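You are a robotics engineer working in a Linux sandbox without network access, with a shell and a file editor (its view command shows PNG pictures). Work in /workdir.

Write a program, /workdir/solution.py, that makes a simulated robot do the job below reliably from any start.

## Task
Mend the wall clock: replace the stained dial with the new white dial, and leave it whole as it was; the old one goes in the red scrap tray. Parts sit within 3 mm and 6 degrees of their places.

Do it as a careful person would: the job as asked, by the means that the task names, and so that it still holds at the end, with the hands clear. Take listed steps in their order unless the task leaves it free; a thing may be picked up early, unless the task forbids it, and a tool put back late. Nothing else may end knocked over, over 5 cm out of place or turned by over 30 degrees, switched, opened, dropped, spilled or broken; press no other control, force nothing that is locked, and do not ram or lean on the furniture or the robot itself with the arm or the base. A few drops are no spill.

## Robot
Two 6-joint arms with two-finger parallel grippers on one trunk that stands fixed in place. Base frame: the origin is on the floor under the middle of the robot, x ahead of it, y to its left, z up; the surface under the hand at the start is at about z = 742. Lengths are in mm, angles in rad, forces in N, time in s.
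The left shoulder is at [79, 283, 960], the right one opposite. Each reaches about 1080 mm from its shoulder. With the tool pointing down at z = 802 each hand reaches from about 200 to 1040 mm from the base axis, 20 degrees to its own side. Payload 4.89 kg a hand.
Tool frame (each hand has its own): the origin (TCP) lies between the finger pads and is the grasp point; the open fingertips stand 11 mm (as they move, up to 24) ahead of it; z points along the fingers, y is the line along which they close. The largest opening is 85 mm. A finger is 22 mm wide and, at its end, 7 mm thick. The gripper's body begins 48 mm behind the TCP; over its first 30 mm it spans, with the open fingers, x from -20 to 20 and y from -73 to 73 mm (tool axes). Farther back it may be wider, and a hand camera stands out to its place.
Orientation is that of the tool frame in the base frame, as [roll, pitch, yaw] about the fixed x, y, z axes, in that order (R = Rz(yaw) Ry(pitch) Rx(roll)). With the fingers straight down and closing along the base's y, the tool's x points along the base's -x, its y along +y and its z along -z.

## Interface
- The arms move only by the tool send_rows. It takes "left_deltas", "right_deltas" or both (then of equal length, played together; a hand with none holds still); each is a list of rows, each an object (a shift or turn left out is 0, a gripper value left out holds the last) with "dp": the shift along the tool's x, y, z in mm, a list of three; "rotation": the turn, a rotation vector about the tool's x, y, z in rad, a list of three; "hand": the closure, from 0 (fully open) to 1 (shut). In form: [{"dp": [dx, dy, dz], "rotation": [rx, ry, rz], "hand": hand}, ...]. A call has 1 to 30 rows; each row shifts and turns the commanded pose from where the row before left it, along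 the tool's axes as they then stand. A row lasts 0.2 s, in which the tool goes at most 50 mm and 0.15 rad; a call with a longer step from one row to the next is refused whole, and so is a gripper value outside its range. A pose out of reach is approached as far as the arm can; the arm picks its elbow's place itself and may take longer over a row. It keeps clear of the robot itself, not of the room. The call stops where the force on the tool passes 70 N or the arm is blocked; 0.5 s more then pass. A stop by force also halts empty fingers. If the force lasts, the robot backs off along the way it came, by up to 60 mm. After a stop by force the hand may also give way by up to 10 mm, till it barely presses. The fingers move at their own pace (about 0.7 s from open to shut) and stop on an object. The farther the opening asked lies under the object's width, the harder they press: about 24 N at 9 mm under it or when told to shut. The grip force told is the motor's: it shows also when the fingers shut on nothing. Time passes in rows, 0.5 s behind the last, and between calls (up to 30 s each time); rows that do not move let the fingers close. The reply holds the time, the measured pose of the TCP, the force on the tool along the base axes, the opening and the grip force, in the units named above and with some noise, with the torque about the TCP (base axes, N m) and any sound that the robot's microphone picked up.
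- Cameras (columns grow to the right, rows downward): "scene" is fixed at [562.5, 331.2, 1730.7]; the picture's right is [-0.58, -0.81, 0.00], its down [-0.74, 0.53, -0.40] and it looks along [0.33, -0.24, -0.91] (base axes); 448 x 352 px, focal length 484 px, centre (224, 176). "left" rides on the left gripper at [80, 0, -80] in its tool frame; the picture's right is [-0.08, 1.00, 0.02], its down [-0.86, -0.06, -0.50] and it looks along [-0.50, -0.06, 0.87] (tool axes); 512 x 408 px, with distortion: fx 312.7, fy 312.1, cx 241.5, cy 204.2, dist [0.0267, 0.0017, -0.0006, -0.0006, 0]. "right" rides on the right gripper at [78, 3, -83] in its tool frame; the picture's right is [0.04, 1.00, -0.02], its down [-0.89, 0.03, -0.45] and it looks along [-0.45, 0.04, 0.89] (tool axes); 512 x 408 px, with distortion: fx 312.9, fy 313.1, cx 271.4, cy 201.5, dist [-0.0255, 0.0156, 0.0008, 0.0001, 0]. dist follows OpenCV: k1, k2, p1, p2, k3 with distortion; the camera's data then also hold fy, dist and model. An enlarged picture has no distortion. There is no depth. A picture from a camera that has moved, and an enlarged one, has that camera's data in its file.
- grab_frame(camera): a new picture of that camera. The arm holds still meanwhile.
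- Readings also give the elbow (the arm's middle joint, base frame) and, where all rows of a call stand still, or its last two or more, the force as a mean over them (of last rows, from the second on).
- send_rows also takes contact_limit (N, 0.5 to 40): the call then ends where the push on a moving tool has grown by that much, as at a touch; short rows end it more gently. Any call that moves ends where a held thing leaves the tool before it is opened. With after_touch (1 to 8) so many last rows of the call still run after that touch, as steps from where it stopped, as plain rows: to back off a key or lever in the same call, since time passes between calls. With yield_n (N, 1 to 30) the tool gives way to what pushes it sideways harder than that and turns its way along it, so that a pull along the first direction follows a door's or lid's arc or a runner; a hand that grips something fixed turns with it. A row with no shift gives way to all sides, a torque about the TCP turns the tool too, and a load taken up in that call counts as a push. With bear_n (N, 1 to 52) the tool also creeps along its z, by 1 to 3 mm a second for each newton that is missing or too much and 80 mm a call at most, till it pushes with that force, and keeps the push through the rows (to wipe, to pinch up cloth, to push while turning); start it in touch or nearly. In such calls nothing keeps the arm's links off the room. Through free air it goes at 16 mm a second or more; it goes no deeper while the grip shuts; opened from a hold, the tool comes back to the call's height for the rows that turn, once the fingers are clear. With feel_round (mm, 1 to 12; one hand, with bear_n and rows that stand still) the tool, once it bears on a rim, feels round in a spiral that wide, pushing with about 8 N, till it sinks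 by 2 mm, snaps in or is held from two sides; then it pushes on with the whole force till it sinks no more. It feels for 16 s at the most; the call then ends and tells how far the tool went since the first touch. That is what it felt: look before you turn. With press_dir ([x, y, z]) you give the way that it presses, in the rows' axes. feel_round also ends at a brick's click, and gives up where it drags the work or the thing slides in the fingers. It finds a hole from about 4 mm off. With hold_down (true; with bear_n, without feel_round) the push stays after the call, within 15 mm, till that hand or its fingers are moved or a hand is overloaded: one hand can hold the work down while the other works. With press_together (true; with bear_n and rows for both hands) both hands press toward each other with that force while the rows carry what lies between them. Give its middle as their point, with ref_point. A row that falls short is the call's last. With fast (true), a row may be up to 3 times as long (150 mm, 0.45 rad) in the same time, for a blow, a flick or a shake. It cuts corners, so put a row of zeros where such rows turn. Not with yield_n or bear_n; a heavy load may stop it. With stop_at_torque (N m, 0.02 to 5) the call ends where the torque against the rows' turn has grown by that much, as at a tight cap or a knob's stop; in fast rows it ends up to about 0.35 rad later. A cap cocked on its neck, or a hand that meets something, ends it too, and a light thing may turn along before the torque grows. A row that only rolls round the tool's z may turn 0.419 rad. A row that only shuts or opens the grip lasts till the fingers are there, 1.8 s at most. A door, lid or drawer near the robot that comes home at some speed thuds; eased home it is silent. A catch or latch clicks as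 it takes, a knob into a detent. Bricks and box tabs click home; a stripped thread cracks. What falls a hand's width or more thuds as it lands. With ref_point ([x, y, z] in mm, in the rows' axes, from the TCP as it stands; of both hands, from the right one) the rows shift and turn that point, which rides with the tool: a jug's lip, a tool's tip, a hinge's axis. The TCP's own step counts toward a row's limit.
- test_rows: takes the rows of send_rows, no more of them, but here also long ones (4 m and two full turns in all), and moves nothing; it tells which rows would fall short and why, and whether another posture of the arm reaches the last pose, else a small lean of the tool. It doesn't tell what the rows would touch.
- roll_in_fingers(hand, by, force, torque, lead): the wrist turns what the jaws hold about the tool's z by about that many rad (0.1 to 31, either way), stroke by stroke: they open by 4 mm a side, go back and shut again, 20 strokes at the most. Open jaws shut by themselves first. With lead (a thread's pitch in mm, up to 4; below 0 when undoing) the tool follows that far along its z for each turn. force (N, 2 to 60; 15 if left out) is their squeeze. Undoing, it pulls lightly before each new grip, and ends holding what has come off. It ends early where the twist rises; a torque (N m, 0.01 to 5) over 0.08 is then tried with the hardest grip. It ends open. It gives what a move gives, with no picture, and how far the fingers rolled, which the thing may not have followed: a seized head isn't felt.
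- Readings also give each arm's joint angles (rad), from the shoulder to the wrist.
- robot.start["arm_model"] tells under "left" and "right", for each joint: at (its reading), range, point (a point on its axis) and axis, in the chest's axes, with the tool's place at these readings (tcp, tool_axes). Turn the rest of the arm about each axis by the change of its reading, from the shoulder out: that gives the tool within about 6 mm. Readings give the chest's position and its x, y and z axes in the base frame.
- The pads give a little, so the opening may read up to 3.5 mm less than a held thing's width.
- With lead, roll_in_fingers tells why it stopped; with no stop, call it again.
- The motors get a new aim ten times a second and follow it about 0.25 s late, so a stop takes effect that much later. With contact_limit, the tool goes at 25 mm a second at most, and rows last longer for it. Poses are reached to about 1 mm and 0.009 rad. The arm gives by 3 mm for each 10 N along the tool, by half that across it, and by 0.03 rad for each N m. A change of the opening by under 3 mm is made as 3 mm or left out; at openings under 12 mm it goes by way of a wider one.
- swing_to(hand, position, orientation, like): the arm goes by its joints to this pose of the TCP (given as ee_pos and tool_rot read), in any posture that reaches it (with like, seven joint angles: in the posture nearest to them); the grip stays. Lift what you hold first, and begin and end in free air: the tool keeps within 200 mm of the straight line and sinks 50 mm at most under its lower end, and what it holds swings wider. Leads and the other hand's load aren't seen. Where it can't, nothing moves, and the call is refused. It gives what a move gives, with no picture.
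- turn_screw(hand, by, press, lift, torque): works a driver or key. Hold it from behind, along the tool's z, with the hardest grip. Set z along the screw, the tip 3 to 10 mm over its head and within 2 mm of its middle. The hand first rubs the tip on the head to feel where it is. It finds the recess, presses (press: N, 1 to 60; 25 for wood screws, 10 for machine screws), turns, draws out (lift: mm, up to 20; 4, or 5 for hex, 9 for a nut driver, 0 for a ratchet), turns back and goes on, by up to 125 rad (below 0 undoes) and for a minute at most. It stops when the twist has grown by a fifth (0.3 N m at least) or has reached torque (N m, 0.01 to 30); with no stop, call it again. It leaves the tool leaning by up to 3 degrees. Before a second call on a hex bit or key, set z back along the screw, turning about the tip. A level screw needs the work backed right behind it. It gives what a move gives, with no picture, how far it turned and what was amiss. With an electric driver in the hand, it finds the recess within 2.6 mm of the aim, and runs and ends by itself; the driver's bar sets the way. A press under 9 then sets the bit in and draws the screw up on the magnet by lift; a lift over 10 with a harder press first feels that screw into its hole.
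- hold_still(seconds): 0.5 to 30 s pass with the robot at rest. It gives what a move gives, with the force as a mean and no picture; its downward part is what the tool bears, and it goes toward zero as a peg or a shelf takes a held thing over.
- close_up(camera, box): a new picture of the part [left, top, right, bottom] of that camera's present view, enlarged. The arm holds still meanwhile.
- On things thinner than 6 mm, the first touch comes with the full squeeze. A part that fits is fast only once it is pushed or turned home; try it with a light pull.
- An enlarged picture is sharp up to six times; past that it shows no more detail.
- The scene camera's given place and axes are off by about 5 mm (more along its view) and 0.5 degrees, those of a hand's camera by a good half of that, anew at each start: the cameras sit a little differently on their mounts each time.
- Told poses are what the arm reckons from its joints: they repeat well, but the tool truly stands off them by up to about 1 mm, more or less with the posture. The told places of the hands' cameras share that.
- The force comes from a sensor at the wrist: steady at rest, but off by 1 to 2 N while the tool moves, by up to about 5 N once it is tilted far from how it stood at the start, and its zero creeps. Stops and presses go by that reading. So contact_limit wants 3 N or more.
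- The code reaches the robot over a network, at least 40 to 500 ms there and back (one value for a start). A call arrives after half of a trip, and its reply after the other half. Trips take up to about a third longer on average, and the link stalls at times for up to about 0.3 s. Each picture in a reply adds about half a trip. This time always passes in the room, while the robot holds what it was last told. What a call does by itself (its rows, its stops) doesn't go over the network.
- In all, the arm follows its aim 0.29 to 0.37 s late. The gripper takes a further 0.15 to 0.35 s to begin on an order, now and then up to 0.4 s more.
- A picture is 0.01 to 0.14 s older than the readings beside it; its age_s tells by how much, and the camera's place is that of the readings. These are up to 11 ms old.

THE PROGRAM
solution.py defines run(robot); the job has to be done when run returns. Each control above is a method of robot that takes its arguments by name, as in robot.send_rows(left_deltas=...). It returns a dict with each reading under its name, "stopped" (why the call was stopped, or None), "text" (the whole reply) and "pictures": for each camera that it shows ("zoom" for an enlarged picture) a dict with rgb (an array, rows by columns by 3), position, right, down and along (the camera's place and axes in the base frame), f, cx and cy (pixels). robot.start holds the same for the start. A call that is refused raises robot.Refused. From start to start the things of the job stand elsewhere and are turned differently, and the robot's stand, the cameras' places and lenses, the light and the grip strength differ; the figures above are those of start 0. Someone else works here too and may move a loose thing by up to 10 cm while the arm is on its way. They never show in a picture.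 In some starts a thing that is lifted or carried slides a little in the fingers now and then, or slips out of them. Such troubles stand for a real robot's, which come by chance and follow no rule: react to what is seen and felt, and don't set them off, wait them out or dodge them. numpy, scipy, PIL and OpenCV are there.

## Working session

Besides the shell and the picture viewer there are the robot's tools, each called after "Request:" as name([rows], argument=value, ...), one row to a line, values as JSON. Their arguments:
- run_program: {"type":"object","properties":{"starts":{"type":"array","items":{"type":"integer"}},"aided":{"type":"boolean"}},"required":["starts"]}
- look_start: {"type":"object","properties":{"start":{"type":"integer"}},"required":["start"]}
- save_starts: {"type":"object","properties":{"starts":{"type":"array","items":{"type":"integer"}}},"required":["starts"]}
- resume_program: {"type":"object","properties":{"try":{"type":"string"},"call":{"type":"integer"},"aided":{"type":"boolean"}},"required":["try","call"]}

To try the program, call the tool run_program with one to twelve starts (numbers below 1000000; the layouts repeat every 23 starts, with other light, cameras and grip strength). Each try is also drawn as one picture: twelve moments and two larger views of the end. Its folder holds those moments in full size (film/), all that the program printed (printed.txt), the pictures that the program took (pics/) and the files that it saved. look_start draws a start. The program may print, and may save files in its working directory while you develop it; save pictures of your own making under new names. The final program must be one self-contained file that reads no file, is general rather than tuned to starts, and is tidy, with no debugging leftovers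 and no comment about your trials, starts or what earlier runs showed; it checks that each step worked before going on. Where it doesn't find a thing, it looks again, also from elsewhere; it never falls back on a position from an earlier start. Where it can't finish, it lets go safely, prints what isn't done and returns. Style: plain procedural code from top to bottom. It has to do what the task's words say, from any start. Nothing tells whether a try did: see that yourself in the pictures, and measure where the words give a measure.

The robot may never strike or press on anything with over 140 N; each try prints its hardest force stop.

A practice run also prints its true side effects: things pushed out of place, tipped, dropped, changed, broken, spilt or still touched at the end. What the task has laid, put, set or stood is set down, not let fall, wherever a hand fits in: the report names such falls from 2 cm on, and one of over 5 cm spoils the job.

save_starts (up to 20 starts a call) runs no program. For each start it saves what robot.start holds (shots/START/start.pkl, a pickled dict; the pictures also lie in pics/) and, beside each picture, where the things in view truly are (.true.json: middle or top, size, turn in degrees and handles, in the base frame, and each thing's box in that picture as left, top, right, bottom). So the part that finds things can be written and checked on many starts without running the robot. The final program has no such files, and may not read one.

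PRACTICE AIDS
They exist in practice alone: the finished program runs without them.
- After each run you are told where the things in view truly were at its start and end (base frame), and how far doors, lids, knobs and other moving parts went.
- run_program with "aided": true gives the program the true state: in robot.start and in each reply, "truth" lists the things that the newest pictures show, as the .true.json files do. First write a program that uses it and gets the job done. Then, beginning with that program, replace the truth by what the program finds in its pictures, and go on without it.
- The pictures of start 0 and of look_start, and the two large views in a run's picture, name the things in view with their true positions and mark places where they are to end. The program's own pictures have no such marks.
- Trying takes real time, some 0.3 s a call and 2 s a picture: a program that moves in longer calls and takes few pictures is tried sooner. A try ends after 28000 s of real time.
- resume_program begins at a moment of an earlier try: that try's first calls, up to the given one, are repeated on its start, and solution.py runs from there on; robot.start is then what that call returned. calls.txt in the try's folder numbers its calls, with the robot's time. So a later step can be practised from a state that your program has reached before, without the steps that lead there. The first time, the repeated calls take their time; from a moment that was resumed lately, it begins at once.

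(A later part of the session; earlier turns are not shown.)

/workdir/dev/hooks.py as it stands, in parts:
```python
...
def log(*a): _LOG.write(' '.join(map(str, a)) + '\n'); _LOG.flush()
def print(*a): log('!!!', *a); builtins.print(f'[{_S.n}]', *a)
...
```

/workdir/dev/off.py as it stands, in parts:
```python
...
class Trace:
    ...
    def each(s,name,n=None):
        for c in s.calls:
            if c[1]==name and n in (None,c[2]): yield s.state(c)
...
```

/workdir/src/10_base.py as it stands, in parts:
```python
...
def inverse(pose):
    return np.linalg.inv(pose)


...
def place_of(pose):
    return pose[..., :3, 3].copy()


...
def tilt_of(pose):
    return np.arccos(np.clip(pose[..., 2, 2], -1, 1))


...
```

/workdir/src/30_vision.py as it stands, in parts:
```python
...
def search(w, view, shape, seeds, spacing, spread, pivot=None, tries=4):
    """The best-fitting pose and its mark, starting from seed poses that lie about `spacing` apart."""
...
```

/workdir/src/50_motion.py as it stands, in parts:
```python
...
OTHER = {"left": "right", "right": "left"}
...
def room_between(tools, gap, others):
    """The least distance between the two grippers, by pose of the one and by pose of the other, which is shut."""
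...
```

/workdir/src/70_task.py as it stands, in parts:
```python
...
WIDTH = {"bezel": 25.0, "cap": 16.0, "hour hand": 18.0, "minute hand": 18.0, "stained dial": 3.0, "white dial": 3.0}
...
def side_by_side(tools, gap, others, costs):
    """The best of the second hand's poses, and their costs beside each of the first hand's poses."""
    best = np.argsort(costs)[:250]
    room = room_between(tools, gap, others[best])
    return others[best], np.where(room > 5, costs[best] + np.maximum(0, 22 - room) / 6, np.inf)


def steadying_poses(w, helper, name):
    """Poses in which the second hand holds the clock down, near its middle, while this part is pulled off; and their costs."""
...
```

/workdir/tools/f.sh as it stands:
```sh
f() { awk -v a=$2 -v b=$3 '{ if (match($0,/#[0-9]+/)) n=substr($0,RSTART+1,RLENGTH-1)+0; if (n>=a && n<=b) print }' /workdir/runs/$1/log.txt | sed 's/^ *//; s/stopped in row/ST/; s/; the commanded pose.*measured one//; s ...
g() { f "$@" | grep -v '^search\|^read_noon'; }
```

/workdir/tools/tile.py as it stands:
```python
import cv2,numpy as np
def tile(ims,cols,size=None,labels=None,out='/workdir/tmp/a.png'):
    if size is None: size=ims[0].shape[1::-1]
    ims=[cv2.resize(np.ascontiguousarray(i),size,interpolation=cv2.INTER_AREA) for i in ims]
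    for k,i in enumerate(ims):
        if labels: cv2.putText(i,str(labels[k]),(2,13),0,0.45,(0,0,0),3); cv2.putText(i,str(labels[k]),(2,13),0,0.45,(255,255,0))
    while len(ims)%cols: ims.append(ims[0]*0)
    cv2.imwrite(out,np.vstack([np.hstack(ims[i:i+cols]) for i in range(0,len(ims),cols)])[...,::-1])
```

Request:
run_program(starts=[0,1,2,3,5,6], aided=true)

```text
start 0: the program ran to its end; ended at 328 s after 144 calls; force stops 0; side effects: ck cap is still touched; picture: runs/014_start0/film.png
truly, at the start (base frame, mm): clock case middle [869.0, 41.0, 775.0], turned -99.0 degrees; white dial middle [885.0, -181.0, 750.0], turned 91.0 degrees; hour hand middle [852.0, 30.0, 784.0], turned 171.0 degrees; minute hand middle [878.0, 40.0, 794.0], turned -99.0 degrees; brass hand cap middle [854.0, 44.0, 808.0], turned -99.0 degrees; cream bezel middle [854.0, 44.0, 786.0], turned -99.0 degrees; stained dial middle [859.0, 43.0, 784.0], turned -99.0 degrees; scrap top [914.0, 304.0, 746.0], turned -104.0 degrees; red scrap tray middle [914.0, 304.0, 755.0], turned -104.0 degrees; green paint sample middle [648.0, -467.0, 761.0], turned -127.0 degrees
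truly, at the end (base frame, mm): clock case middle [866.0, 43.0, 775.0], turned -99.0 degrees; white dial middle [885.0, -181.0, 750.0], turned 91.0 degrees; hour hand middle [849.0, 32.0, 784.0], turned 171.0 degrees; minute hand middle [875.0, 42.0, 794.0], turned -99.0 degrees; brass hand cap middle [430.0, 273.0, 1041.0], turned -24.0 degrees; cream bezel middle [688.0, 201.0, 759.0], turned -99.0 degrees; stained dial middle [856.0, 45.0, 784.0], turned -99.0 degrees; scrap top [914.0, 304.0, 746.0], turned -104.0 degrees; green paint sample middle [648.0, -467.0, 761.0], turned -127.0 degrees
[56] cap: stopped in row 22 (right hand): the force on the tool changed by as much as was asked (hand on the other arm); the commanded pose now lies on the row's line, as far along as the tool got
[71] cap: stopped in row 22 (right hand): the force on the tool changed by as much as was asked (hand on the other arm); the commanded pose now lies on the row's line, as far along as the tool got
[85] cap: stopped in row 23 (right hand): the force on the tool changed by as much as was asked; the commanded pose now lies on the row's line, as far along as the tool got
[99] cap: stopped in row 23 (right hand): the force on the tool changed by as much as was asked (hand on the other arm); the commanded pose now lies on the row's line, as far along as the tool got
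[114] cap: stopped in row 24 (right hand): the force on the tool changed by as much as was asked (hand on the other arm); the commanded pose now lies on the row's line, as far along as the tool got
[128] cap: stopped in row 24 (right hand): the force on the tool changed by as much as was asked (hand on the other arm); the commanded pose now lies on the row's line, as far along as the tool got
[143] cap: stopped in row 25 (right hand): the force on the tool changed by as much as was asked (hand on the other arm); the commanded pose now lies on the row's line, as far along as the tool got
[143] Stopped: the cap could not be brought to the bench. Not done: cap to the bench, minute hand to the bench, hour hand to the bench, stained dial to the tray, white dial to the clock, hour hand to the clock, minute hand to the clock, cap to the clock, bezel to the clock

start 1: the program ran to its end; ended at 623 s after 304 calls; force stops 0; side effects: none; picture: runs/014_start1/film.png
truly, at the start (base frame, mm): clock case middle [904.0, 160.0, 774.0], turned -110.0 degrees; white dial middle [896.0, 497.0, 749.0], turned 150.0 degrees; hour hand middle [885.0, 151.0, 782.0], turned 160.0 degrees; minute hand middle [912.0, 157.0, 793.0], turned -110.0 degrees; brass hand cap middle [890.0, 165.0, 806.0], turned -110.0 degrees; cream bezel middle [890.0, 165.0, 785.0], turned -110.0 degrees; stained dial middle [894.0, 163.0, 782.0], turned -110.0 degrees; scrap top [875.0, -155.0, 745.0], turned -85.0 degrees; green paint sample middle [764.0, -296.0, 760.0], turned -60.0 degrees; red scrap tray middle [875.0, -155.0, 753.0], turned -85.0 degrees
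truly, at the end (base frame, mm): clock case middle [902.0, 163.0, 774.0], turned -108.0 degrees; white dial middle [893.0, 166.0, 782.0], turned -108.0 degrees; hour hand middle [884.0, 154.0, 782.0], turned 163.0 degrees; minute hand middle [910.0, 160.0, 793.0], turned -107.0 degrees; brass hand cap middle [888.0, 167.0, 806.0], turned -106.0 degrees; cream bezel middle [888.0, 167.0, 785.0], turned -108.0 degrees; stained dial middle [879.0, -153.0, 753.0], turned -53.0 degrees; scrap top [875.0, -155.0, 745.0], turned -85.0 degrees; green paint sample middle [764.0, -296.0, 760.0], turned -60.0 degrees
truly, parts that move: brown carton left bottom flap turns from 90 (shut) to 0 (open) degrees: 0 at the start, 0 to 0 on the way, 0 at the end
[59] cap: stopped in row 26 (right hand): the force on the tool changed by as much as was asked (hand on the other arm); the commanded pose now lies on the row's line, as far along as the tool got
[73] cap: stopped in row 26 (right hand): the force on the tool changed by as much as was asked (hand on the other arm); the commanded pose now lies on the row's line, as far along as the tool got

start 2: the program ran to its end; ended at 343 s after 138 calls; force stops 0; side effects: ck cap is still touched; picture: runs/014_start2/film.png
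truly, at the start (base frame, mm): clock case middle [835.0, -49.0, 777.0], turned -99.0 degrees; white dial middle [767.0, -277.0, 755.0], turned 170.0 degrees; hour hand middle [819.0, -60.0, 786.0], turned 171.0 degrees; minute hand middle [843.0, -50.0, 795.0], turned -99.0 degrees; brass hand cap middle [821.0, -47.0, 808.0], turned -99.0 degrees; cream bezel middle [821.0, -47.0, 788.0], turned -99.0 degrees; stained dial middle [825.0, -48.0, 786.0], turned -99.0 degrees; scrap top [943.0, 232.0, 751.0], turned -94.0 degrees; green paint sample middle [617.0, -455.0, 769.0], turned -136.0 degrees; fern stamp middle [723.0, -507.0, 759.0], turned -64.0 degrees
truly, at the end (base frame, mm): clock case middle [422.0, -286.0, 1008.0], turned 180.0 degrees; white dial middle [767.0, -277.0, 755.0], turned 170.0 degrees; hour hand middle [411.0, -272.0, 1018.0], turned 90.0 degrees; minute hand middle [426.0, -294.0, 1025.0], turned 180.0 degrees; brass hand cap middle [428.0, -272.0, 1037.0], turned -179.0 degrees; cream bezel middle [917.0, -375.0, 762.0], turned -99.0 degrees; stained dial middle [424.0, -276.0, 1016.0], turned 180.0 degrees; scrap top [943.0, 232.0, 751.0], turned -94.0 degrees; green paint sample middle [617.0, -455.0, 769.0], turned -136.0 degrees
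[57] cap: stopped in row 18 (left hand): the force on the tool changed by as much as was asked (hand on the other arm); the commanded pose now lies on the row's line, as far along as the tool got
[65] cap: the other hand cannot hold the clock down
[81] cap: stopped in row 18 (left hand): the force on the tool changed by as much as was asked (hand on the other arm); the commanded pose now lies on the row's line, as far along as the tool got
[95] cap: stopped in row 18 (left hand): the force on the tool changed by as much as was asked (hand on the other arm); the commanded pose now lies on the row's line, as far along as the tool got
[108] cap: stopped in row 19 (left hand): the force on the tool changed by as much as was asked; the commanded pose now lies on the row's line, as far along as the tool got
[122] cap: stopped in row 20 (left hand): the force on the tool changed by as much as was asked (hand on the other arm); the commanded pose now lies on the row's line, as far along as the tool got
[137] cap: stopped in row 21 (left hand): the force on the tool changed by as much as was asked (hand on the other arm); the commanded pose now lies on the row's line, as far along as the tool got
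[137] Stopped: the cap could not be brought to the bench. Not done: cap to the bench, minute hand to the bench, hour hand to the bench, stained dial to the tray, white dial to the clock, hour hand to the clock, minute hand to the clock, cap to the clock, bezel to the clock

start 3: the program ran to its end; ended at 339 s after 149 calls; force stops 0; side effects: ck cap is still touched; picture: runs/014_start3/film.png
truly, at the start (base frame, mm): clock case middle [862.0, 135.0, 761.0], turned -116.0 degrees; white dial middle [844.0, -112.0, 738.0], turned -142.0 degrees; hour hand middle [843.0, 129.0, 769.0], turned 154.0 degrees; minute hand middle [869.0, 131.0, 779.0], turned -116.0 degrees; brass hand cap middle [849.0, 141.0, 791.0], turned -116.0 degrees; cream bezel middle [849.0, 141.0, 771.0], turned -116.0 degrees; stained dial middle [853.0, 139.0, 769.0], turned -116.0 degrees; scrap top [912.0, 438.0, 735.0], turned -96.0 degrees; green paint sample middle [744.0, -296.0, 752.0], turned -30.0 degrees; fern stamp middle [834.0, -329.0, 742.0], turned -38.0 degrees; blue paint sample middle [671.0, -426.0, 752.0], turned -37.0 degrees; dark wax puck middle [795.0, -425.0, 744.0], turned -130.0 degrees; red scrap tray middle [912.0, 438.0, 744.0], turned -96.0 degrees
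truly, at the end (base frame, mm): clock case middle [435.0, 284.0, 1012.0], turned -29.0 degrees; white dial middle [844.0, -112.0, 738.0], turned -142.0 degrees; hour hand middle [440.0, 266.0, 1020.0], turned -119.0 degrees; minute hand middle [439.0, 291.0, 1029.0], turned -29.0 degrees; brass hand cap middle [429.0, 272.0, 1042.0], turned -24.0 degrees; cream bezel middle [701.0, 296.0, 746.0], turned -116.0 degrees; stained dial middle [430.0, 276.0, 1020.0], turned -29.0 degrees; scrap top [912.0, 438.0, 735.0], turned -96.0 degrees; blue paint sample middle [671.0, -426.0, 752.0], turned -37.0 degrees; green paint sample middle [744.0, -296.0, 752.0], turned -30.0 degrees
[60] cap: stopped in row 19 (right hand): the force on the tool changed by as much as was asked (hand on the other arm); the commanded pose now lies on the row's line, as far along as the tool got
[73] cap: stopped in row 18 (right hand): the force on the tool changed by as much as was asked (hand on the other arm); the commanded pose now lies on the row's line, as far along as the tool got
[88] cap: stopped in row 18 (right hand): the force on the tool changed by as much as was asked (hand on the other arm); the commanded pose now lies on the row's line, as far along as the tool got
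[104] cap: stopped in row 19 (right hand): the force on the tool changed by as much as was asked (hand on the other arm); the commanded pose now lies on the row's line, as far along as the tool got
[119] cap: stopped in row 19 (right hand): the force on the tool changed by as much as was asked (hand on the other arm); the commanded pose now lies on the row's line, as far along as the tool got
[135] cap: stopped in row 19 (right hand): the force on the tool changed by as much as was asked (hand on the other arm); the commanded pose now lies on the row's line, as far along as the tool got
[148] cap: stopped in row 18 (right hand): the force on the tool changed by as much as was asked (hand on the other arm); the commanded pose now lies on the row's line, as far along as the tool got
[148] Stopped: the cap could not be brought to the bench. Not done: cap to the bench, minute hand to the bench, hour hand to the bench, stained dial to the tray, white dial to the clock, hour hand to the clock, minute hand to the clock, cap to the clock, bezel to the clock

start 5: the program ran to its end; ended at 382 s after 151 calls; force stops 0; side effects: ck cap is still touched; picture: runs/014_start5/film.png
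truly, at the start (base frame, mm): clock case middle [782.0, 162.0, 766.0], turned -100.0 degrees; white dial middle [986.0, -15.0, 744.0], turned 113.0 degrees; minute hand middle [789.0, 161.0, 784.0], turned -100.0 degrees; brass hand cap middle [769.0, 165.0, 796.0], turned -100.0 degrees; cream bezel middle [769.0, 165.0, 776.0], turned -100.0 degrees; stained dial middle [773.0, 164.0, 774.0], turned -100.0 degrees; scrap top [787.0, 432.0, 740.0], turned -116.0 degrees; red scrap tray middle [787.0, 432.0, 748.0], turned -116.0 degrees; green paint sample middle [717.0, -319.0, 757.0], turned -76.0 degrees
truly, at the end (base frame, mm): clock case middle [433.0, 284.0, 1009.0], turned -30.0 degrees; white dial middle [986.0, -15.0, 744.0], turned 113.0 degrees; hour hand middle [439.0, 266.0, 1016.0], turned -119.0 degrees; minute hand middle [441.0, 291.0, 1026.0], turned -30.0 degrees; brass hand cap middle [432.0, 272.0, 1040.0], turned -25.0 degrees; cream bezel middle [771.0, -39.0, 751.0], turned -100.0 degrees; stained dial middle [430.0, 276.0, 1018.0], turned -30.0 degrees; scrap top [787.0, 432.0, 740.0], turned -116.0 degrees; green paint sample middle [717.0, -319.0, 757.0], turned -76.0 degrees
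[63] cap: stopped in row 23 (right hand): the force on the tool changed by as much as was asked (hand on the other arm); the commanded pose now lies on the row's line, as far along as the tool got
[77] cap: stopped in row 23 (right hand): the force on the tool changed by as much as was asked; the commanded pose now lies on the row's line, as far along as the tool got
[91] cap: stopped in row 24 (right hand): the force on the tool changed by as much as was asked; the commanded pose now lies on the row's line, as far along as the tool got
[106] cap: stopped in row 24 (right hand): the force on the tool changed by as much as was asked (hand on the other arm); the commanded pose now lies on the row's line, as far along as the tool got
[122] cap: stopped in row 20 (right hand): the force on the tool changed by as much as was asked (hand on the other arm); the commanded pose now lies on the row's line, as far along as the tool got
[136] cap: stopped in row 21 (right hand): the force on the tool changed by as much as was asked (hand on the other arm); the commanded pose now lies on the row's line, as far along as the tool got
[150] cap: stopped in row 21 (right hand): the force on the tool changed by as much as was asked (hand on the other arm); the commanded pose now lies on the row's line, as far along as the tool got
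[150] Stopped: the cap could not be brought to the bench. Not done: cap to the bench, minute hand to the bench, hour hand to the bench, stained dial to the tray, white dial to the clock, hour hand to the clock, minute hand to the clock, cap to the clock, bezel to the clock

start 6: the program ran to its end; ended at 313 s after 147 calls; force stops 0; side effects: ck cap is still touched; picture: runs/014_start6/film.png
truly, at the start (base frame, mm): clock case middle [817.0, 121.0, 763.0], turned -94.0 degrees; white dial middle [831.0, -143.0, 739.0], turned 54.0 degrees; hour hand middle [802.0, 109.0, 771.0], turned 176.0 degrees; minute hand middle [825.0, 121.0, 781.0], turned -94.0 degrees; brass hand cap middle [803.0, 122.0, 794.0], turned -94.0 degrees; cream bezel middle [803.0, 122.0, 773.0], turned -94.0 degrees; stained dial middle [807.0, 122.0, 771.0], turned -94.0 degrees; scrap top [861.0, 385.0, 736.0], turned -76.0 degrees; green paint sample middle [725.0, -343.0, 752.0], turned -35.0 degrees
truly, at the end (base frame, mm): clock case middle [815.0, 123.0, 763.0], turned -93.0 degrees; white dial middle [831.0, -143.0, 739.0], turned 54.0 degrees; hour hand middle [799.0, 110.0, 771.0], turned 177.0 degrees; minute hand middle [822.0, 122.0, 781.0], turned -93.0 degrees; brass hand cap middle [431.0, 270.0, 1045.0], turned 0.0 degrees; cream bezel middle [653.0, 286.0, 747.0], turned -94.0 degrees; stained dial middle [805.0, 123.0, 771.0], turned -93.0 degrees; scrap top [861.0, 385.0, 736.0], turned -76.0 degrees; green paint sample middle [725.0, -343.0, 752.0], turned -35.0 degrees
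[59] cap: stopped in row 19 (right hand): the force on the tool changed by as much as was asked (hand on the other arm); the commanded pose now lies on the row's line, as far along as the tool got
[73] cap: stopped in row 19 (right hand): the force on the tool changed by as much as was asked (hand on the other arm); the commanded pose now lies on the row's line, as far along as the tool got
[86] cap: stopped in row 18 (right hand): the force on the tool changed by as much as was asked (hand on the other arm); the commanded pose now lies on the row's line, as far along as the tool got
[99] cap: stopped in row 19 (right hand): the force on the tool changed by as much as was asked (hand on the other arm); the commanded pose now lies on the row's line, as far along as the tool got
[115] cap: stopped in row 19 (right hand): the force on the tool changed by as much as was asked (hand on the other arm); the commanded pose now lies on the row's line, as far along as the tool got
[131] cap: stopped in row 19 (right hand): the force on the tool changed by as much as was asked (hand on the other arm); the commanded pose now lies on the row's line, as far along as the tool got
[146] cap: stopped in row 19 (right hand): the force on the tool changed by as much as was asked (hand on the other arm); the commanded pose now lies on the row's line, as far along as the tool got
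[146] Stopped: the cap could not be brought to the bench. Not done: cap to the bench, minute hand to the bench, hour hand to the bench, stained dial to the tray, white dial to the clock, hour hand to the clock, minute hand to the clock, cap to the clock, bezel to the clock
```

```bash
cd /workdir; . tools/f.sh; g 014_start0 15 58; ls runs/014_start0/film
```

```text
#19 t=34 l 14r p=[852.4,119.6,868.6] F=[-0.2,0.1,-0.4] gap=40.5/0 
track_clock True case at [854.34 43.54 741.77] yaw -8.8 tilt 0.0 ERR [ 0.65 0.11 -0.23] yaw 0.2 truetilt 0
#21 t=36 l 6r p=[852.4,119.8,833.4] F=[0.4,0.0,-0.5] gap=40.5/0 
#22 t=39 l 7r {lim5} p=[852.3,120.0,813.2] F=[0.5,0.1,-0.2] gap=40.5/0 
#23 t=40 l 2r p=[852.3,120.3,813.4] F=[0.0,2.4,0.1] gap=26.9/24 
-- pull_off
#24 t=44 r 17r p=[854.3,-81.2,898.5] F=[0.8,-0.2,1.3] gap=0.0/20 
#25 t=51 r 27r {lim8} p=[854.3,31.3,850.3] F=[1.0,0.0,1.6] gap=0.0/19 
#26 t=52 r 2r {lim5} p=[854.2,31.3,847.3] F=[1.1,-0.2,0.9] gap=0.0/19 
#27 t=53 r 2r p=[854.3,31.2,846.3] F=[1.3,0.1,0.7] gap=0.0/19 
#28 t=56 r 15r {lim4} p=[854.1,31.5,838.2] F=[0.3,0.3,1.6] gap=0.0/19 ST 12 
#29 t=59 r 12r {'bear_n': 20,'hold_down': True} p=[854.1,31.3,837.9] F=[-3.1,0.0,19.0] gap=0.0/15 
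#30 t=60 l 4r p=[852.3,120.4,813.3] F=[3.6,-1.4,-4.0] gap=26.9/24 otherF=[-3.3,0.2,19.1] [854.2,31.3,837.9] 
#31 t=62 l 4r p=[851.7,120.3,817.1] F=[0.9,0.2,-1.9] gap=26.9/24 otherF=[-3.1,-0.1,19.1] [854.2,31.3,837.9] ['heard: pop']
#32 t=64 r 9r p=[854.4,31.3,849.8] F=[1.5,0.0,0.9] gap=0.0/20 
#33 t=68 r 12r p=[854.2,-81.7,896.7] F=[1.8,0.2,0.8] gap=0.0/20 
#34 t=72 r 17r p=[429.9,-267.9,1062.9] F=[-0.3,-0.2,0.3] gap=0.0/20 
#35 t=75 l 12r p=[852.6,120.3,860.3] F=[0.1,0.0,-1.9] gap=26.9/23 
-- line_up
#36 t=76 l 2r p=[852.7,120.3,875.4] F=[0.9,-0.2,-1.7] gap=26.9/24 
#37 t=79 l 12r p=[686.0,277.7,832.5] F=[0.4,-0.3,-2.1] gap=26.9/24 
measure_grip bezel at [687.12 200.47 788.64] yaw -8.6 tilt 0.9 ERR [ 0.12 -0.53 1.64] yaw 0.4 truetilt 1 intool [ -0.53 -76.97 43.83]
-- set_down
#39 t=80 l 2r p=[686.2,277.6,827.5] F=[0.8,-0.2,-1.5] gap=26.9/24 
#40 t=83 l 11r {lim4} p=[686.0,277.4,791.1] F=[-0.1,-0.1,-1.6] gap=26.9/24 
#41 t=86 l 13r {lim3} p=[686.3,277.5,785.7] F=[0.8,0.4,1.0] gap=26.9/24 ST 12 
#42 t=88 l 2r p=[686.3,277.5,785.7] F=[0.6,0.0,-0.1] gap=40.0/0 
#43 t=90 l 9r p=[685.8,277.4,841.2] F=[0.0,0.1,-0.6] gap=40.0/0 
find_lying True bezel at [687.8 200.59 741.99] yaw -8.7 tilt 0.0 ERR [-0.2 -0.41 -0.01] yaw 0.3 truetilt 0
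===== cap -> bench (call 44,t=90.4)
plan_move left -> bench [700. -28. 741.77] grip [-0. 0. 25.49] lean 0.00
#45 t=95 l 12r p=[852.9,42.2,880.4] F=[0.4,0.0,-0.6] gap=46.8/0 
track_clock True case at [854.5 43.48 741.77] yaw -8.8 tilt 0.0 ERR [ 0.81 -0.94 -0.23] yaw 0.2 truetilt 0
#47 t=97 l 6r p=[853.2,43.0,845.5] F=[0.6,-0.1,-0.7] gap=30.8/0 
#48 t=98 l 2r p=[854.6,43.0,845.7] F=[0.3,-0.1,-0.1] gap=30.8/0 
#49 t=100 l 7r {lim5} p=[854.3,42.8,825.6] F=[0.7,-0.2,-0.6] gap=30.8/0 
#50 t=102 l 2r p=[854.5,42.9,825.7] F=[1.8,-0.1,-0.2] gap=16.3/24 
-- pull_off
#51 t=106 r 16r p=[857.1,-83.0,880.1] F=[1.0,-0.2,0.9] gap=0.0/20 
#52 t=111 r 26r {lim8} p=[858.2,-5.2,838.2] F=[1.7,0.0,0.3] gap=0.0/19 ST 22 (hand on the other arm) 
#53 t=112 l 2r p=[854.5,43.4,825.8] F=[-1.5,2.7,-0.6] gap=16.3/24 
#54 t=114 r 6r p=[856.8,-5.3,851.2] F=[1.0,0.0,0.6] gap=0.0/19 
#55 t=117 r 11r p=[856.9,-99.4,916.0] F=[1.9,0.0,0.2] gap=0.0/19 
#56 t=121 r 16r p=[430.1,-269.3,1063.3] F=[0.6,0.1,0.6] gap=0.0/19 
!!! cap: ST 22 (hand on the other arm); the commanded pose now lies on the row's line,as far along as the tool got
#57 t=122 l 2r p=[854.5,43.3,825.9] F=[0.6,0.2,-0.7] gap=30.4/0 
#58 t=125 l 9r p=[854.9,44.4,880.9] F=[0.4,0.7,-0.7] gap=30.4/0 
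plan_move left -> bench [700. -28. 741.77] grip [-0. 0. 25.49] lean 0.00
00_0s.png
01_18s.png
02_40s.png
03_62s.png
04_81s.png
05_106s.png
06_128s.png
07_165s.png
08_196s.png
09_231s.png
10_290s.png
11_328s.png
```

View /workdir/runs/014_start0/film.png

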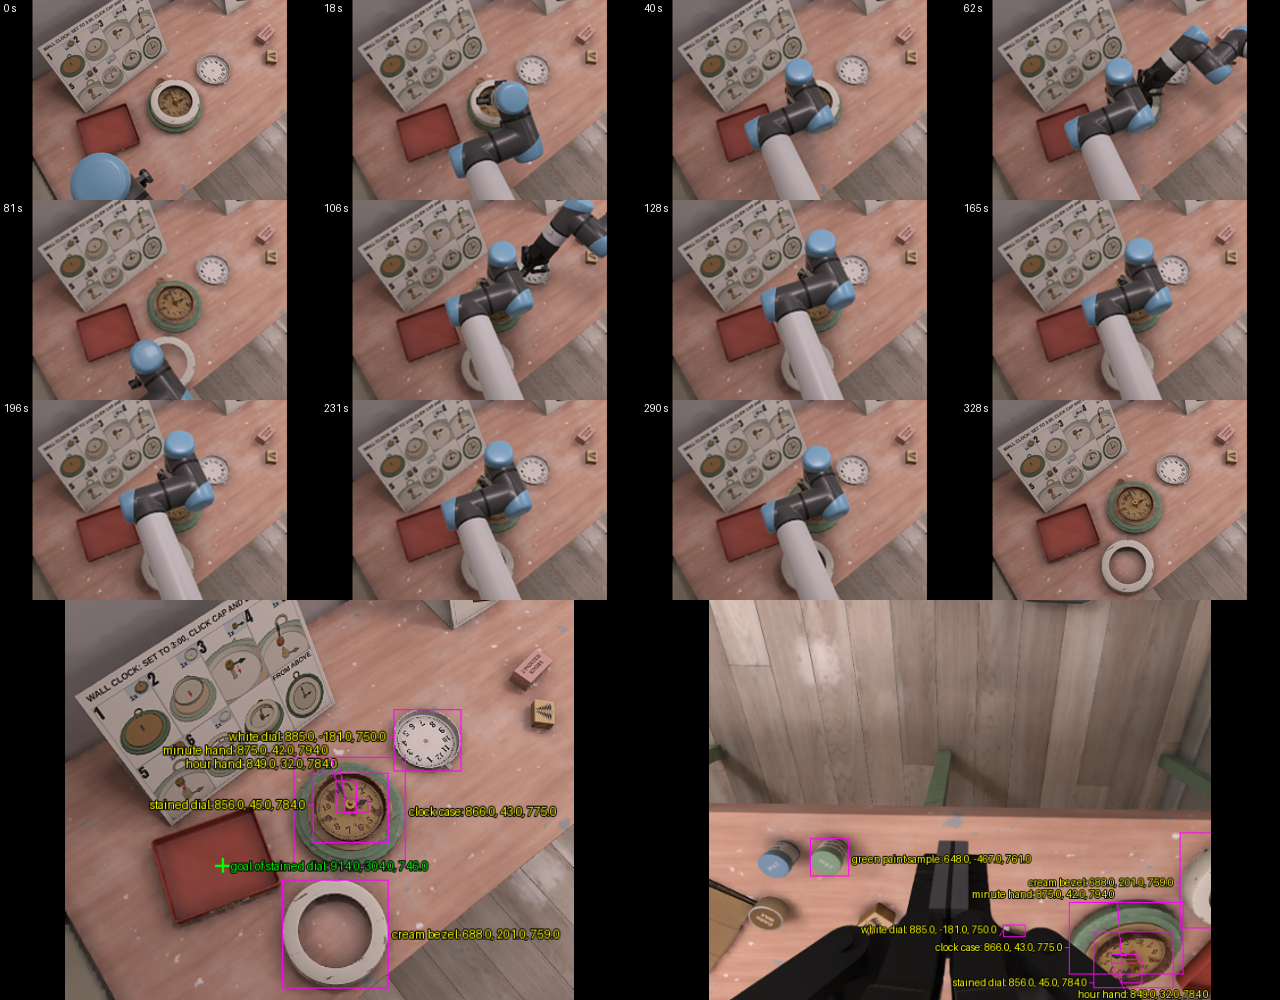

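```bash
cd /workdir/dev && cat > t4.py <<'E'
from off import *
import re
for s in (0,1,2,3,5,6):
    T=Trace(f'014_start{s}'); L=open(f'../runs/014_start{s}/log.txt').read().split('\n')
    for k,(w,hand,name) in enumerate(T.each('pull_off')):
        if k>3: break
        helper=OTHER[hand]; start=w.aim[hand]
        tools,(costs,)=side_by_side(start[None],WIDTH[name],*steadying_poses(w,helper,name))
        if not np.isfinite(costs.min()): print(s,name,'none'); continue
        t=tools[costs.argmin()]
        l=[l for l in L if f'#{w.n+2} ' in l][0]
        p=np.array(eval(re.search(r'p=(\[.*?\])',l).group(1))); c=t.copy(); c[:3,3]=p
        rel=inverse(start)@c
        print(s,name,'hit' if 'stopped' in l else 'ok ','room final %.1f at contact %.1f'%(room_between(start[None],WIDTH[name],t[None])[0,0],room_between(start[None],WIDTH[name],c[None])[0,0]),'relp',place_of(rel),'x',rel[:3,0],'z',rel[:3,2],'mainlean %.2f'%(np.pi-tilt_of(start)))
E
python3 t4.py
```

```text
0 bezel ok  room final 20.5 at contact 10.3 relp [  0.3  -88.97 -37.36] x [-0.01  0.62 -0.78] z [-0.02  0.78  0.62] mainlean 0.00
0 cap hit room final 5.3 at contact 12.3 relp [-46.72 -14.17 -12.55] x [-0.77 -0.3   0.56] z [0.53 0.2  0.83] mainlean 0.00
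0 cap hit room final 6.5 at contact 12.0 relp [-46.67 -14.64  -8.01] x [-0.76 -0.3   0.58] z [0.54 0.21 0.82] mainlean 0.02
0 cap hit room final 6.8 at contact 10.0 relp [-44.7  -13.55  -4.44] x [-0.76 -0.3   0.58] z [0.54 0.21 0.81] mainlean 0.02
1 bezel ok  room final 19.0 at contact 10.8 relp [  1.71 -88.52 -36.43] x [-0.06  0.62 -0.78] z [-0.08  0.78  0.62] mainlean 0.00
1 cap hit room final 6.6 at contact 2.4 relp [-35.91 -30.07   5.36] x [-0.74 -0.36  0.56] z [0.51 0.24 0.83] mainlean 0.00
1 cap hit room final 6.8 at contact 0.0 relp [-31.71 -28.58   6.9 ] x [-0.75 -0.36  0.56] z [0.51 0.24 0.83] mainlean 0.00
1 cap ok  room final 6.9 at contact 0.7 relp [-30.48 -27.69  10.8 ] x [-0.75 -0.36  0.56] z [0.51 0.24 0.83] mainlean 0.00
2 bezel ok  room final 11.9 at contact 5.9 relp [ -0.34  77.68 -35.43] x [-0.01  0.76  0.64] z [ 0.01 -0.64  0.76] mainlean 0.00
2 cap hit room final 7.7 at contact 11.3 relp [-52.74  11.81 -24.29] x [-0.87  0.14  0.48] z [ 0.47 -0.08  0.88] mainlean 0.00
2 cap none
2 cap hit room final 8.4 at contact 11.6 relp [-55.16  -5.96 -21.07] x [-0.84  0.15  0.52] z [ 0.52 -0.07  0.85] mainlean 0.15
3 bezel ok  room final 11.5 at contact 6.0 relp [  0.34 -78.18 -34.55] x [ 0.05 -0.76  0.64] z [-0.04  0.64  0.76] mainlean 0.00
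3 cap hit room final 8.0 at contact 9.0 relp [-50.51  -9.94 -26.52] x [-0.88 -0.05  0.48] z [0.48 0.03 0.88] mainlean 0.00
3 cap hit room final 8.0 at contact 12.4 relp [-53.58  -9.39 -25.24] x [-0.87 -0.05  0.48] z [0.48 0.03 0.88] mainlean 0.00
3 cap hit room final 8.0 at contact 13.2 relp [-53.95  -9.27 -24.66] x [-0.87 -0.05  0.49] z [0.49 0.03 0.87] mainlean 0.01
5 bezel ok  room final 10.7 at contact 4.4 relp [  0.69 -75.82 -34.81] x [ 0.   -0.76  0.64] z [-0.    0.64  0.76] mainlean 0.00
5 cap hit room final 8.3 at contact 9.2 relp [-45.17 -11.26   0.86] x [-0.74 -0.3   0.6 ] z [0.58 0.17 0.8 ] mainlean 0.15
5 cap hit room final 8.6 at contact 8.4 relp [-43.64 -12.07   3.36] x [-0.74 -0.3   0.6 ] z [0.58 0.17 0.8 ] mainlean 0.15
5 cap hit room final 8.9 at contact 7.1 relp [-42.38 -11.49   5.12] x [-0.74 -0.3   0.6 ] z [0.58 0.17 0.79] mainlean 0.16
6 bezel ok  room final 11.9 at contact 6.5 relp [ -0.45 -78.96 -35.03] x [-0.05 -0.76  0.64] z [0.04 0.64 0.76] mainlean 0.00
6 cap hit room final 8.6 at contact 12.2 relp [-53.62  11.09 -24.09] x [-0.88  0.06  0.48] z [ 0.48 -0.03  0.88] mainlean 0.00
6 cap hit room final 8.6 at contact 11.9 relp [-53.03  10.54 -24.28] x [-0.87  0.05  0.48] z [ 0.48 -0.03  0.88] mainlean 0.00
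6 cap hit room final 8.6 at contact 13.0 relp [-54.14  10.94 -23.8 ] x [-0.87  0.06  0.48] z [ 0.48 -0.03  0.88] mainlean 0.00
```

View /workdir/runs/014_start1/film.png

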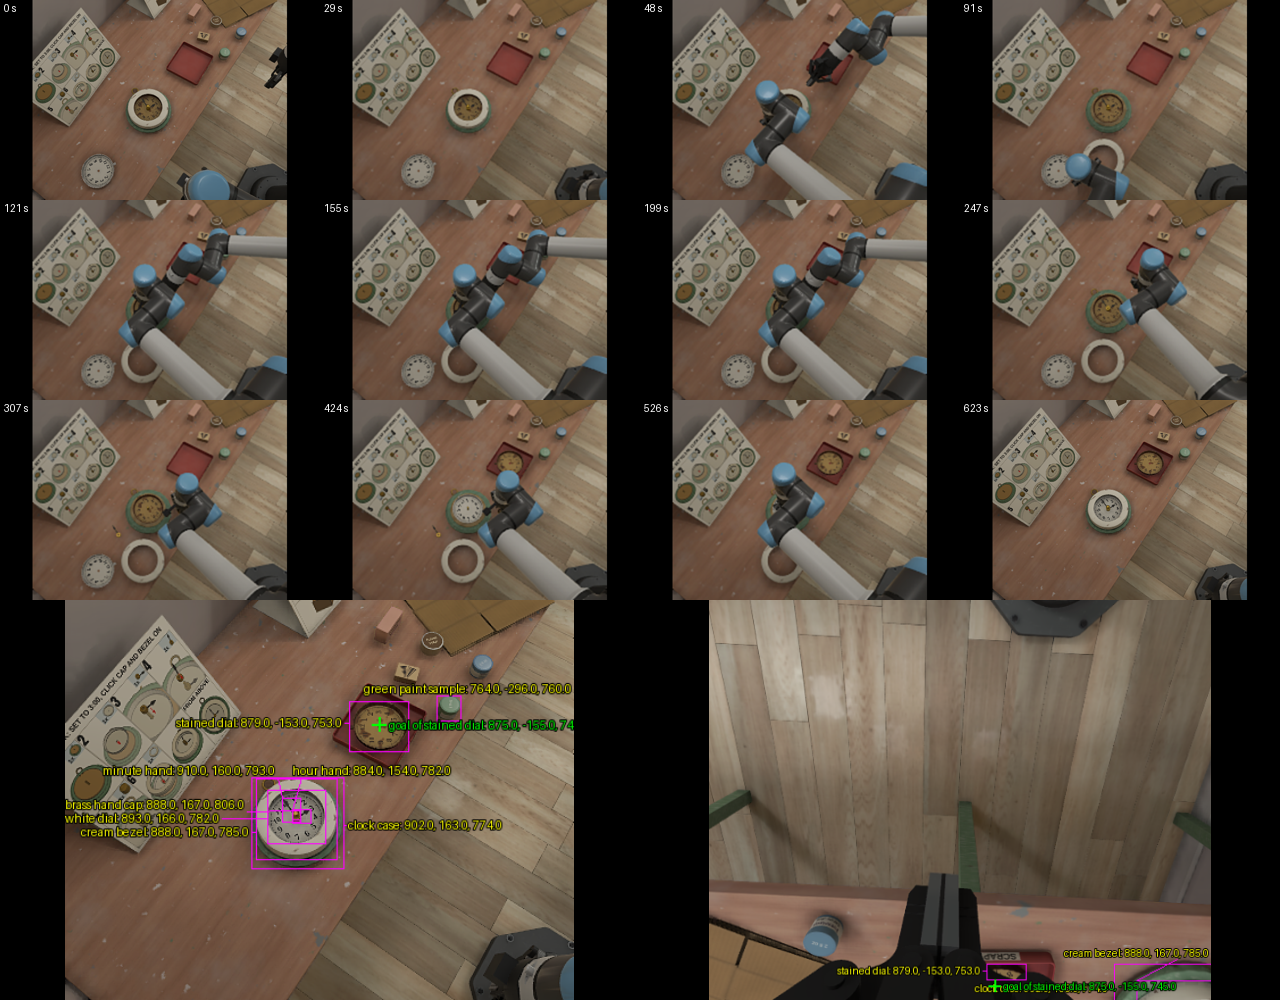

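```bash
cd /workdir && . tools/f.sh; g 014_start1 76 112 | cut -c1-170; for s in 1 2 3 5 6; do echo == $s; g 014_start$s 22 44 | grep -A12 bear_n | grep otherF | cut -c1-170; done
```

```text
#76 t=172 l 6r p=[888.6,164.7,879.5] F=[0.2,0.0,-0.6] gap=47.2/0 
track_clock True case at [888.4 164.14 740.38] yaw -19.4 tilt 0.0 ERR [-0.5 -0.99 -0.62] yaw 0.6 truetilt 0
#78 t=175 l 6r p=[888.8,164.7,844.4] F=[-0.5,0.3,0.0] gap=31.3/0 
#79 t=177 l 7r {lim5} p=[889.2,165.1,824.7] F=[-0.2,0.3,-0.2] gap=31.3/0 
#80 t=179 l 2r p=[888.9,165.0,824.8] F=[-1.5,0.1,0.0] gap=16.4/54 
-- pull_off
#81 t=183 r 15r p=[842.5,38.2,877.8] F=[-2.2,-0.5,1.3] gap=0.0/44 
#82 t=189 r 26r {lim8} p=[867.0,129.8,812.8] F=[-2.9,-1.7,1.4] gap=0.0/44 
#83 t=190 r 2r {lim5} p=[867.0,129.8,809.9] F=[-2.9,-1.5,2.1] gap=0.0/44 
#84 t=191 r 2r p=[867.2,130.2,809.7] F=[-4.8,-1.4,2.6] gap=0.0/44 
#85 t=194 r 15r {lim4} p=[868.0,130.5,802.9] F=[-1.8,0.0,2.2] gap=0.0/45 ST 11 (hand on the other arm) 
#86 t=197 r 12r {'bear_n': 20,'hold_down': True} p=[868.2,130.4,802.4] F=[-3.4,0.8,20.1] gap=0.0/45 
#87 t=199 l 4r p=[889.0,165.4,824.8] F=[2.8,0.1,-3.4] gap=16.4/54 otherF=[-3.6,0.6,20.5] [868.2,130.4,802.4] 
#88 t=200 l 4r p=[889.0,165.4,824.8] F=[3.9,-0.3,-6.9] gap=16.4/55 otherF=[-4.1,0.4,20.5] [868.3,130.4,802.4] 
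#89 t=202 l 4r p=[889.0,165.4,824.8] F=[4.9,-0.3,-10.6] gap=16.4/54 otherF=[-4.1,0.4,20.6] [868.3,130.4,802.4] 
#90 t=203 l 4r p=[889.0,165.4,824.8] F=[5.4,-0.7,-14.0] gap=16.4/55 otherF=[-4.4,0.5,20.8] [868.3,130.4,802.4] 
#91 t=207 r 12r {'bear_n': 52,'hold_down': True} p=[868.4,130.3,801.9] F=[-12.8,-4.6,52.9] gap=0.0/45 otherF=[8.8,-0.6,-15.9] [888.9,165.5,824.8] 
#92 t=208 l 4r p=[888.9,165.5,824.8] F=[10.3,-0.6,-19.7] gap=16.4/54 otherF=[-13.1,-4.8,52.9] [868.4,130.3,801.9] 
#93 t=210 l 4r p=[888.9,165.5,824.8] F=[11.0,-0.9,-23.6] gap=16.4/55 otherF=[-13.4,-4.8,53.6] [868.4,130.3,801.9] 
#94 t=211 l 4r p=[888.8,165.8,824.9] F=[11.6,-0.9,-26.3] gap=16.4/55 otherF=[-13.5,-4.7,53.4] [868.4,130.5,801.9] 
#95 t=213 l 4r p=[888.7,165.9,825.1] F=[10.9,0.4,-31.3] gap=16.4/55 otherF=[-13.7,-4.6,53.9] [868.4,130.6,801.9] 
#96 t=215 l 4r p=[888.3,166.1,825.4] F=[11.3,-0.1,-33.4] gap=16.4/54 otherF=[-13.7,-4.2,54.2] [868.3,130.8,802.1] 
#97 t=216 l 4r p=[887.9,166.0,826.0] F=[9.5,0.7,-35.2] gap=16.4/56 otherF=[-15.4,-4.1,54.3] [868.1,130.8,802.4] 
#98 t=219 l 4r p=[888.6,165.3,847.9] F=[-0.3,0.0,-0.2] gap=16.4/55 otherF=[-10.6,-2.1,51.0] [868.4,130.9,802.1] ['heard: pop']
#99 t=222 r 14r p=[867.7,131.4,806.8] F=[-1.9,-0.3,0.6] gap=0.0/44 
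#100 t=225 r 11r p=[843.2,39.2,871.4] F=[-2.1,0.3,0.8] gap=0.0/44 
#101 t=229 r 14r p=[429.6,-271.0,1060.9] F=[0.3,1.3,0.2] gap=0.0/44 
#102 t=231 l 3r p=[888.9,165.6,841.4] F=[0.0,-0.1,-0.7] gap=16.4/54 
-- line_up
#103 t=234 l 10r p=[796.4,20.7,814.5] F=[-0.2,0.6,-0.4] gap=16.4/55 
measure_grip cap at [796.52 20.41 787.32] yaw -19.4 tilt 0.3 ERR [-0.48 -0.59 -0.68] yaw -2.4 truetilt 1 intool [-0.31 -0.03 26.74]
-- set_down
#106 t=236 l 2r p=[796.3,21.0,808.9] F=[-0.8,0.4,0.2] gap=16.4/54 
#107 t=239 l 11r {lim4} p=[796.1,21.3,773.2] F=[-0.1,0.0,0.2] gap=16.4/55 
#108 t=242 l 13r {lim3} p=[796.3,21.1,767.4] F=[-0.2,0.4,0.7] gap=16.4/54 ST 12 
#109 t=244 l 2r p=[796.3,21.2,767.4] F=[-0.3,0.6,0.1] gap=30.9/0 
#110 t=246 l 9r p=[796.2,21.5,823.0] F=[-0.6,-0.2,-0.9] gap=30.9/0 
find_lying True cap at [795.81 20.55 740.25] yaw -19.4 tilt 0.0 ERR [-1.19 -0.45 -0.75] yaw -2.4 truetilt 0
===== minute hand -> bench (call 112,t=246.3)
plan_move left -> bench [928. 332. 740.38] grip [-0. -0. 25.43] lean 0.00
== 1
#32 t=66 l 4r p=[900.9,239.1,813.3] F=[0.9,0.8,-1.5] gap=26.5/55 otherF=[-7.6,-3.0,20.7] [886.1,152.5,837.2] ['heard: pop']
== 2
#31 t=73 r 4r p=[822.5,-118.5,813.9] F=[2.0,0.3,-2.0] gap=24.8/42 otherF=[-4.2,1.5,20.1] [822.3,-40.5,839.1] 
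#32 t=74 r 4r p=[822.0,-118.6,818.3] F=[0.6,0.1,-1.2] gap=24.8/42 otherF=[-3.6,1.0,19.8] [822.3,-40.5,839.1] ['heard: pop']
== 3
#32 t=64 l 4r p=[844.9,211.8,797.9] F=[3.3,-0.3,-3.6] gap=25.2/42 otherF=[-6.9,-2.9,20.2] [848.8,133.3,823.9] 
#33 t=66 l 4r p=[844.8,211.8,797.9] F=[4.4,0.2,-6.6] gap=25.2/42 otherF=[-7.0,-3.0,20.5] [848.9,133.3,823.9] 
#34 t=68 l 4r p=[844.6,211.8,797.9] F=[6.9,-0.7,-11.6] gap=25.2/42 otherF=[-7.3,-3.0,20.6] [848.9,133.3,823.9] 
#36 t=73 l 4r p=[844.5,212.1,806.0] F=[0.3,-0.1,-1.1] gap=25.2/42 otherF=[-13.8,-5.2,52.9] [849.1,132.7,823.6] 
== 5
#33 t=74 l 4r p=[767.3,233.2,802.3] F=[1.9,1.0,-0.6] gap=24.3/78 otherF=[-5.0,-2.2,19.5] [767.5,157.3,827.2] 
#34 t=76 l 4r p=[767.2,233.2,802.3] F=[2.8,0.1,-6.3] gap=24.3/78 otherF=[-5.3,-1.9,19.6] [767.5,157.4,827.2] 
#35 t=78 l 4r p=[766.7,233.1,808.8] F=[-0.4,0.6,-0.8] gap=24.3/78 otherF=[-4.4,-2.1,19.4] [767.5,157.3,827.2] ['heard: pop']
== 6
#31 t=58 l 4r p=[807.0,194.3,799.5] F=[3.7,0.6,-3.9] gap=26.4/22 otherF=[-4.2,1.3,20.2] [802.6,114.8,826.0] 
#32 t=60 l 4r p=[806.6,194.4,803.9] F=[0.3,0.6,-1.3] gap=26.4/22 otherF=[-3.6,1.6,20.0] [802.5,114.8,826.0] ['heard: pop']
```

```bash
cd /workdir && . tools/f.sh; for r in 009_start0 009_start2 009_start4 010_start0 010_start2; do echo == $r; g $r 0 999 | sed -n '/===== cap -> bench/,/===== minute/p' | grep 'otherF\|bear_n\|heard' | cut -c1-170; done
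```

```text
== 009_start0
#63 t=121 r 12r {'bear_n': 45,'hold_down': True} p=[873.9,-7.7,801.4] F=[-10.8,-2.2,44.9] gap=0.0/14 
#64 t=123 l 4r p=[852.5,47.6,827.6] F=[4.3,-1.3,-1.8] gap=16.3/24 otherF=[-10.6,-2.3,45.2] [874.0,-7.7,801.4] 
#65 t=124 l 4r p=[852.0,47.9,831.3] F=[3.1,-2.5,-0.9] gap=16.3/24 otherF=[-9.7,-1.9,44.8] [874.1,-7.7,801.4] ['heard: pop']
!!! cap pop at 3.0 heard: pop
== 009_start2
== 009_start4
== 010_start0
#60 t=124 r 12r {'bear_n': 20,'hold_down': True} p=[872.8,-7.4,802.0] F=[-3.8,-1.0,20.8] gap=0.0/14 
#61 t=125 l 4r p=[852.1,49.0,827.5] F=[3.3,-0.1,-3.5] gap=16.3/24 otherF=[-3.7,-1.0,21.0] [872.9,-7.3,802.0] 
#62 t=127 l 4r p=[851.5,49.0,830.8] F=[0.4,0.4,-1.1] gap=16.3/24 otherF=[-3.0,-1.0,20.3] [872.9,-7.3,802.0] ['heard: pop']
#63 t=128 l 2r p=[851.5,49.0,830.9] F=[0.3,0.2,-1.1] gap=16.3/24 otherF=[-2.8,-0.8,20.7] [872.9,-7.3,802.0] 
== 010_start2
#60 t=142 l 12r {'bear_n': 20,'hold_down': True} p=[830.9,2.4,803.8] F=[-2.1,0.4,19.7] gap=0.0/32 
#61 t=144 r 4r p=[820.2,-53.3,828.7] F=[3.8,0.9,-3.3] gap=15.5/42 otherF=[-2.5,0.9,20.0] [830.9,2.4,803.8] 
#62 t=146 r 4r p=[820.2,-53.2,828.7] F=[4.8,0.9,-7.0] gap=15.5/42 otherF=[-2.5,0.5,20.4] [831.0,2.4,803.8] 
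#63 t=148 r 4r p=[820.2,-53.2,828.8] F=[5.4,1.0,-8.8] gap=15.5/42 otherF=[-2.7,0.3,20.1] [831.0,2.4,803.8] 
#64 t=150 r 4r p=[820.2,-53.2,828.8] F=[5.8,0.9,-12.1] gap=15.5/42 otherF=[-2.6,0.4,20.0] [831.0,2.4,803.8] 
#65 t=151 r 4r p=[820.0,-53.0,838.8] F=[1.2,1.2,-0.1] gap=15.5/42 otherF=[-2.5,0.8,19.5] [831.0,2.5,803.8] ['heard: pop']
#66 t=154 r 5r p=[820.3,-52.9,831.9] F=[0.1,-0.3,0.7] gap=15.5/42 otherF=[-1.9,0.3,19.4] [831.0,2.5,803.8] 
```

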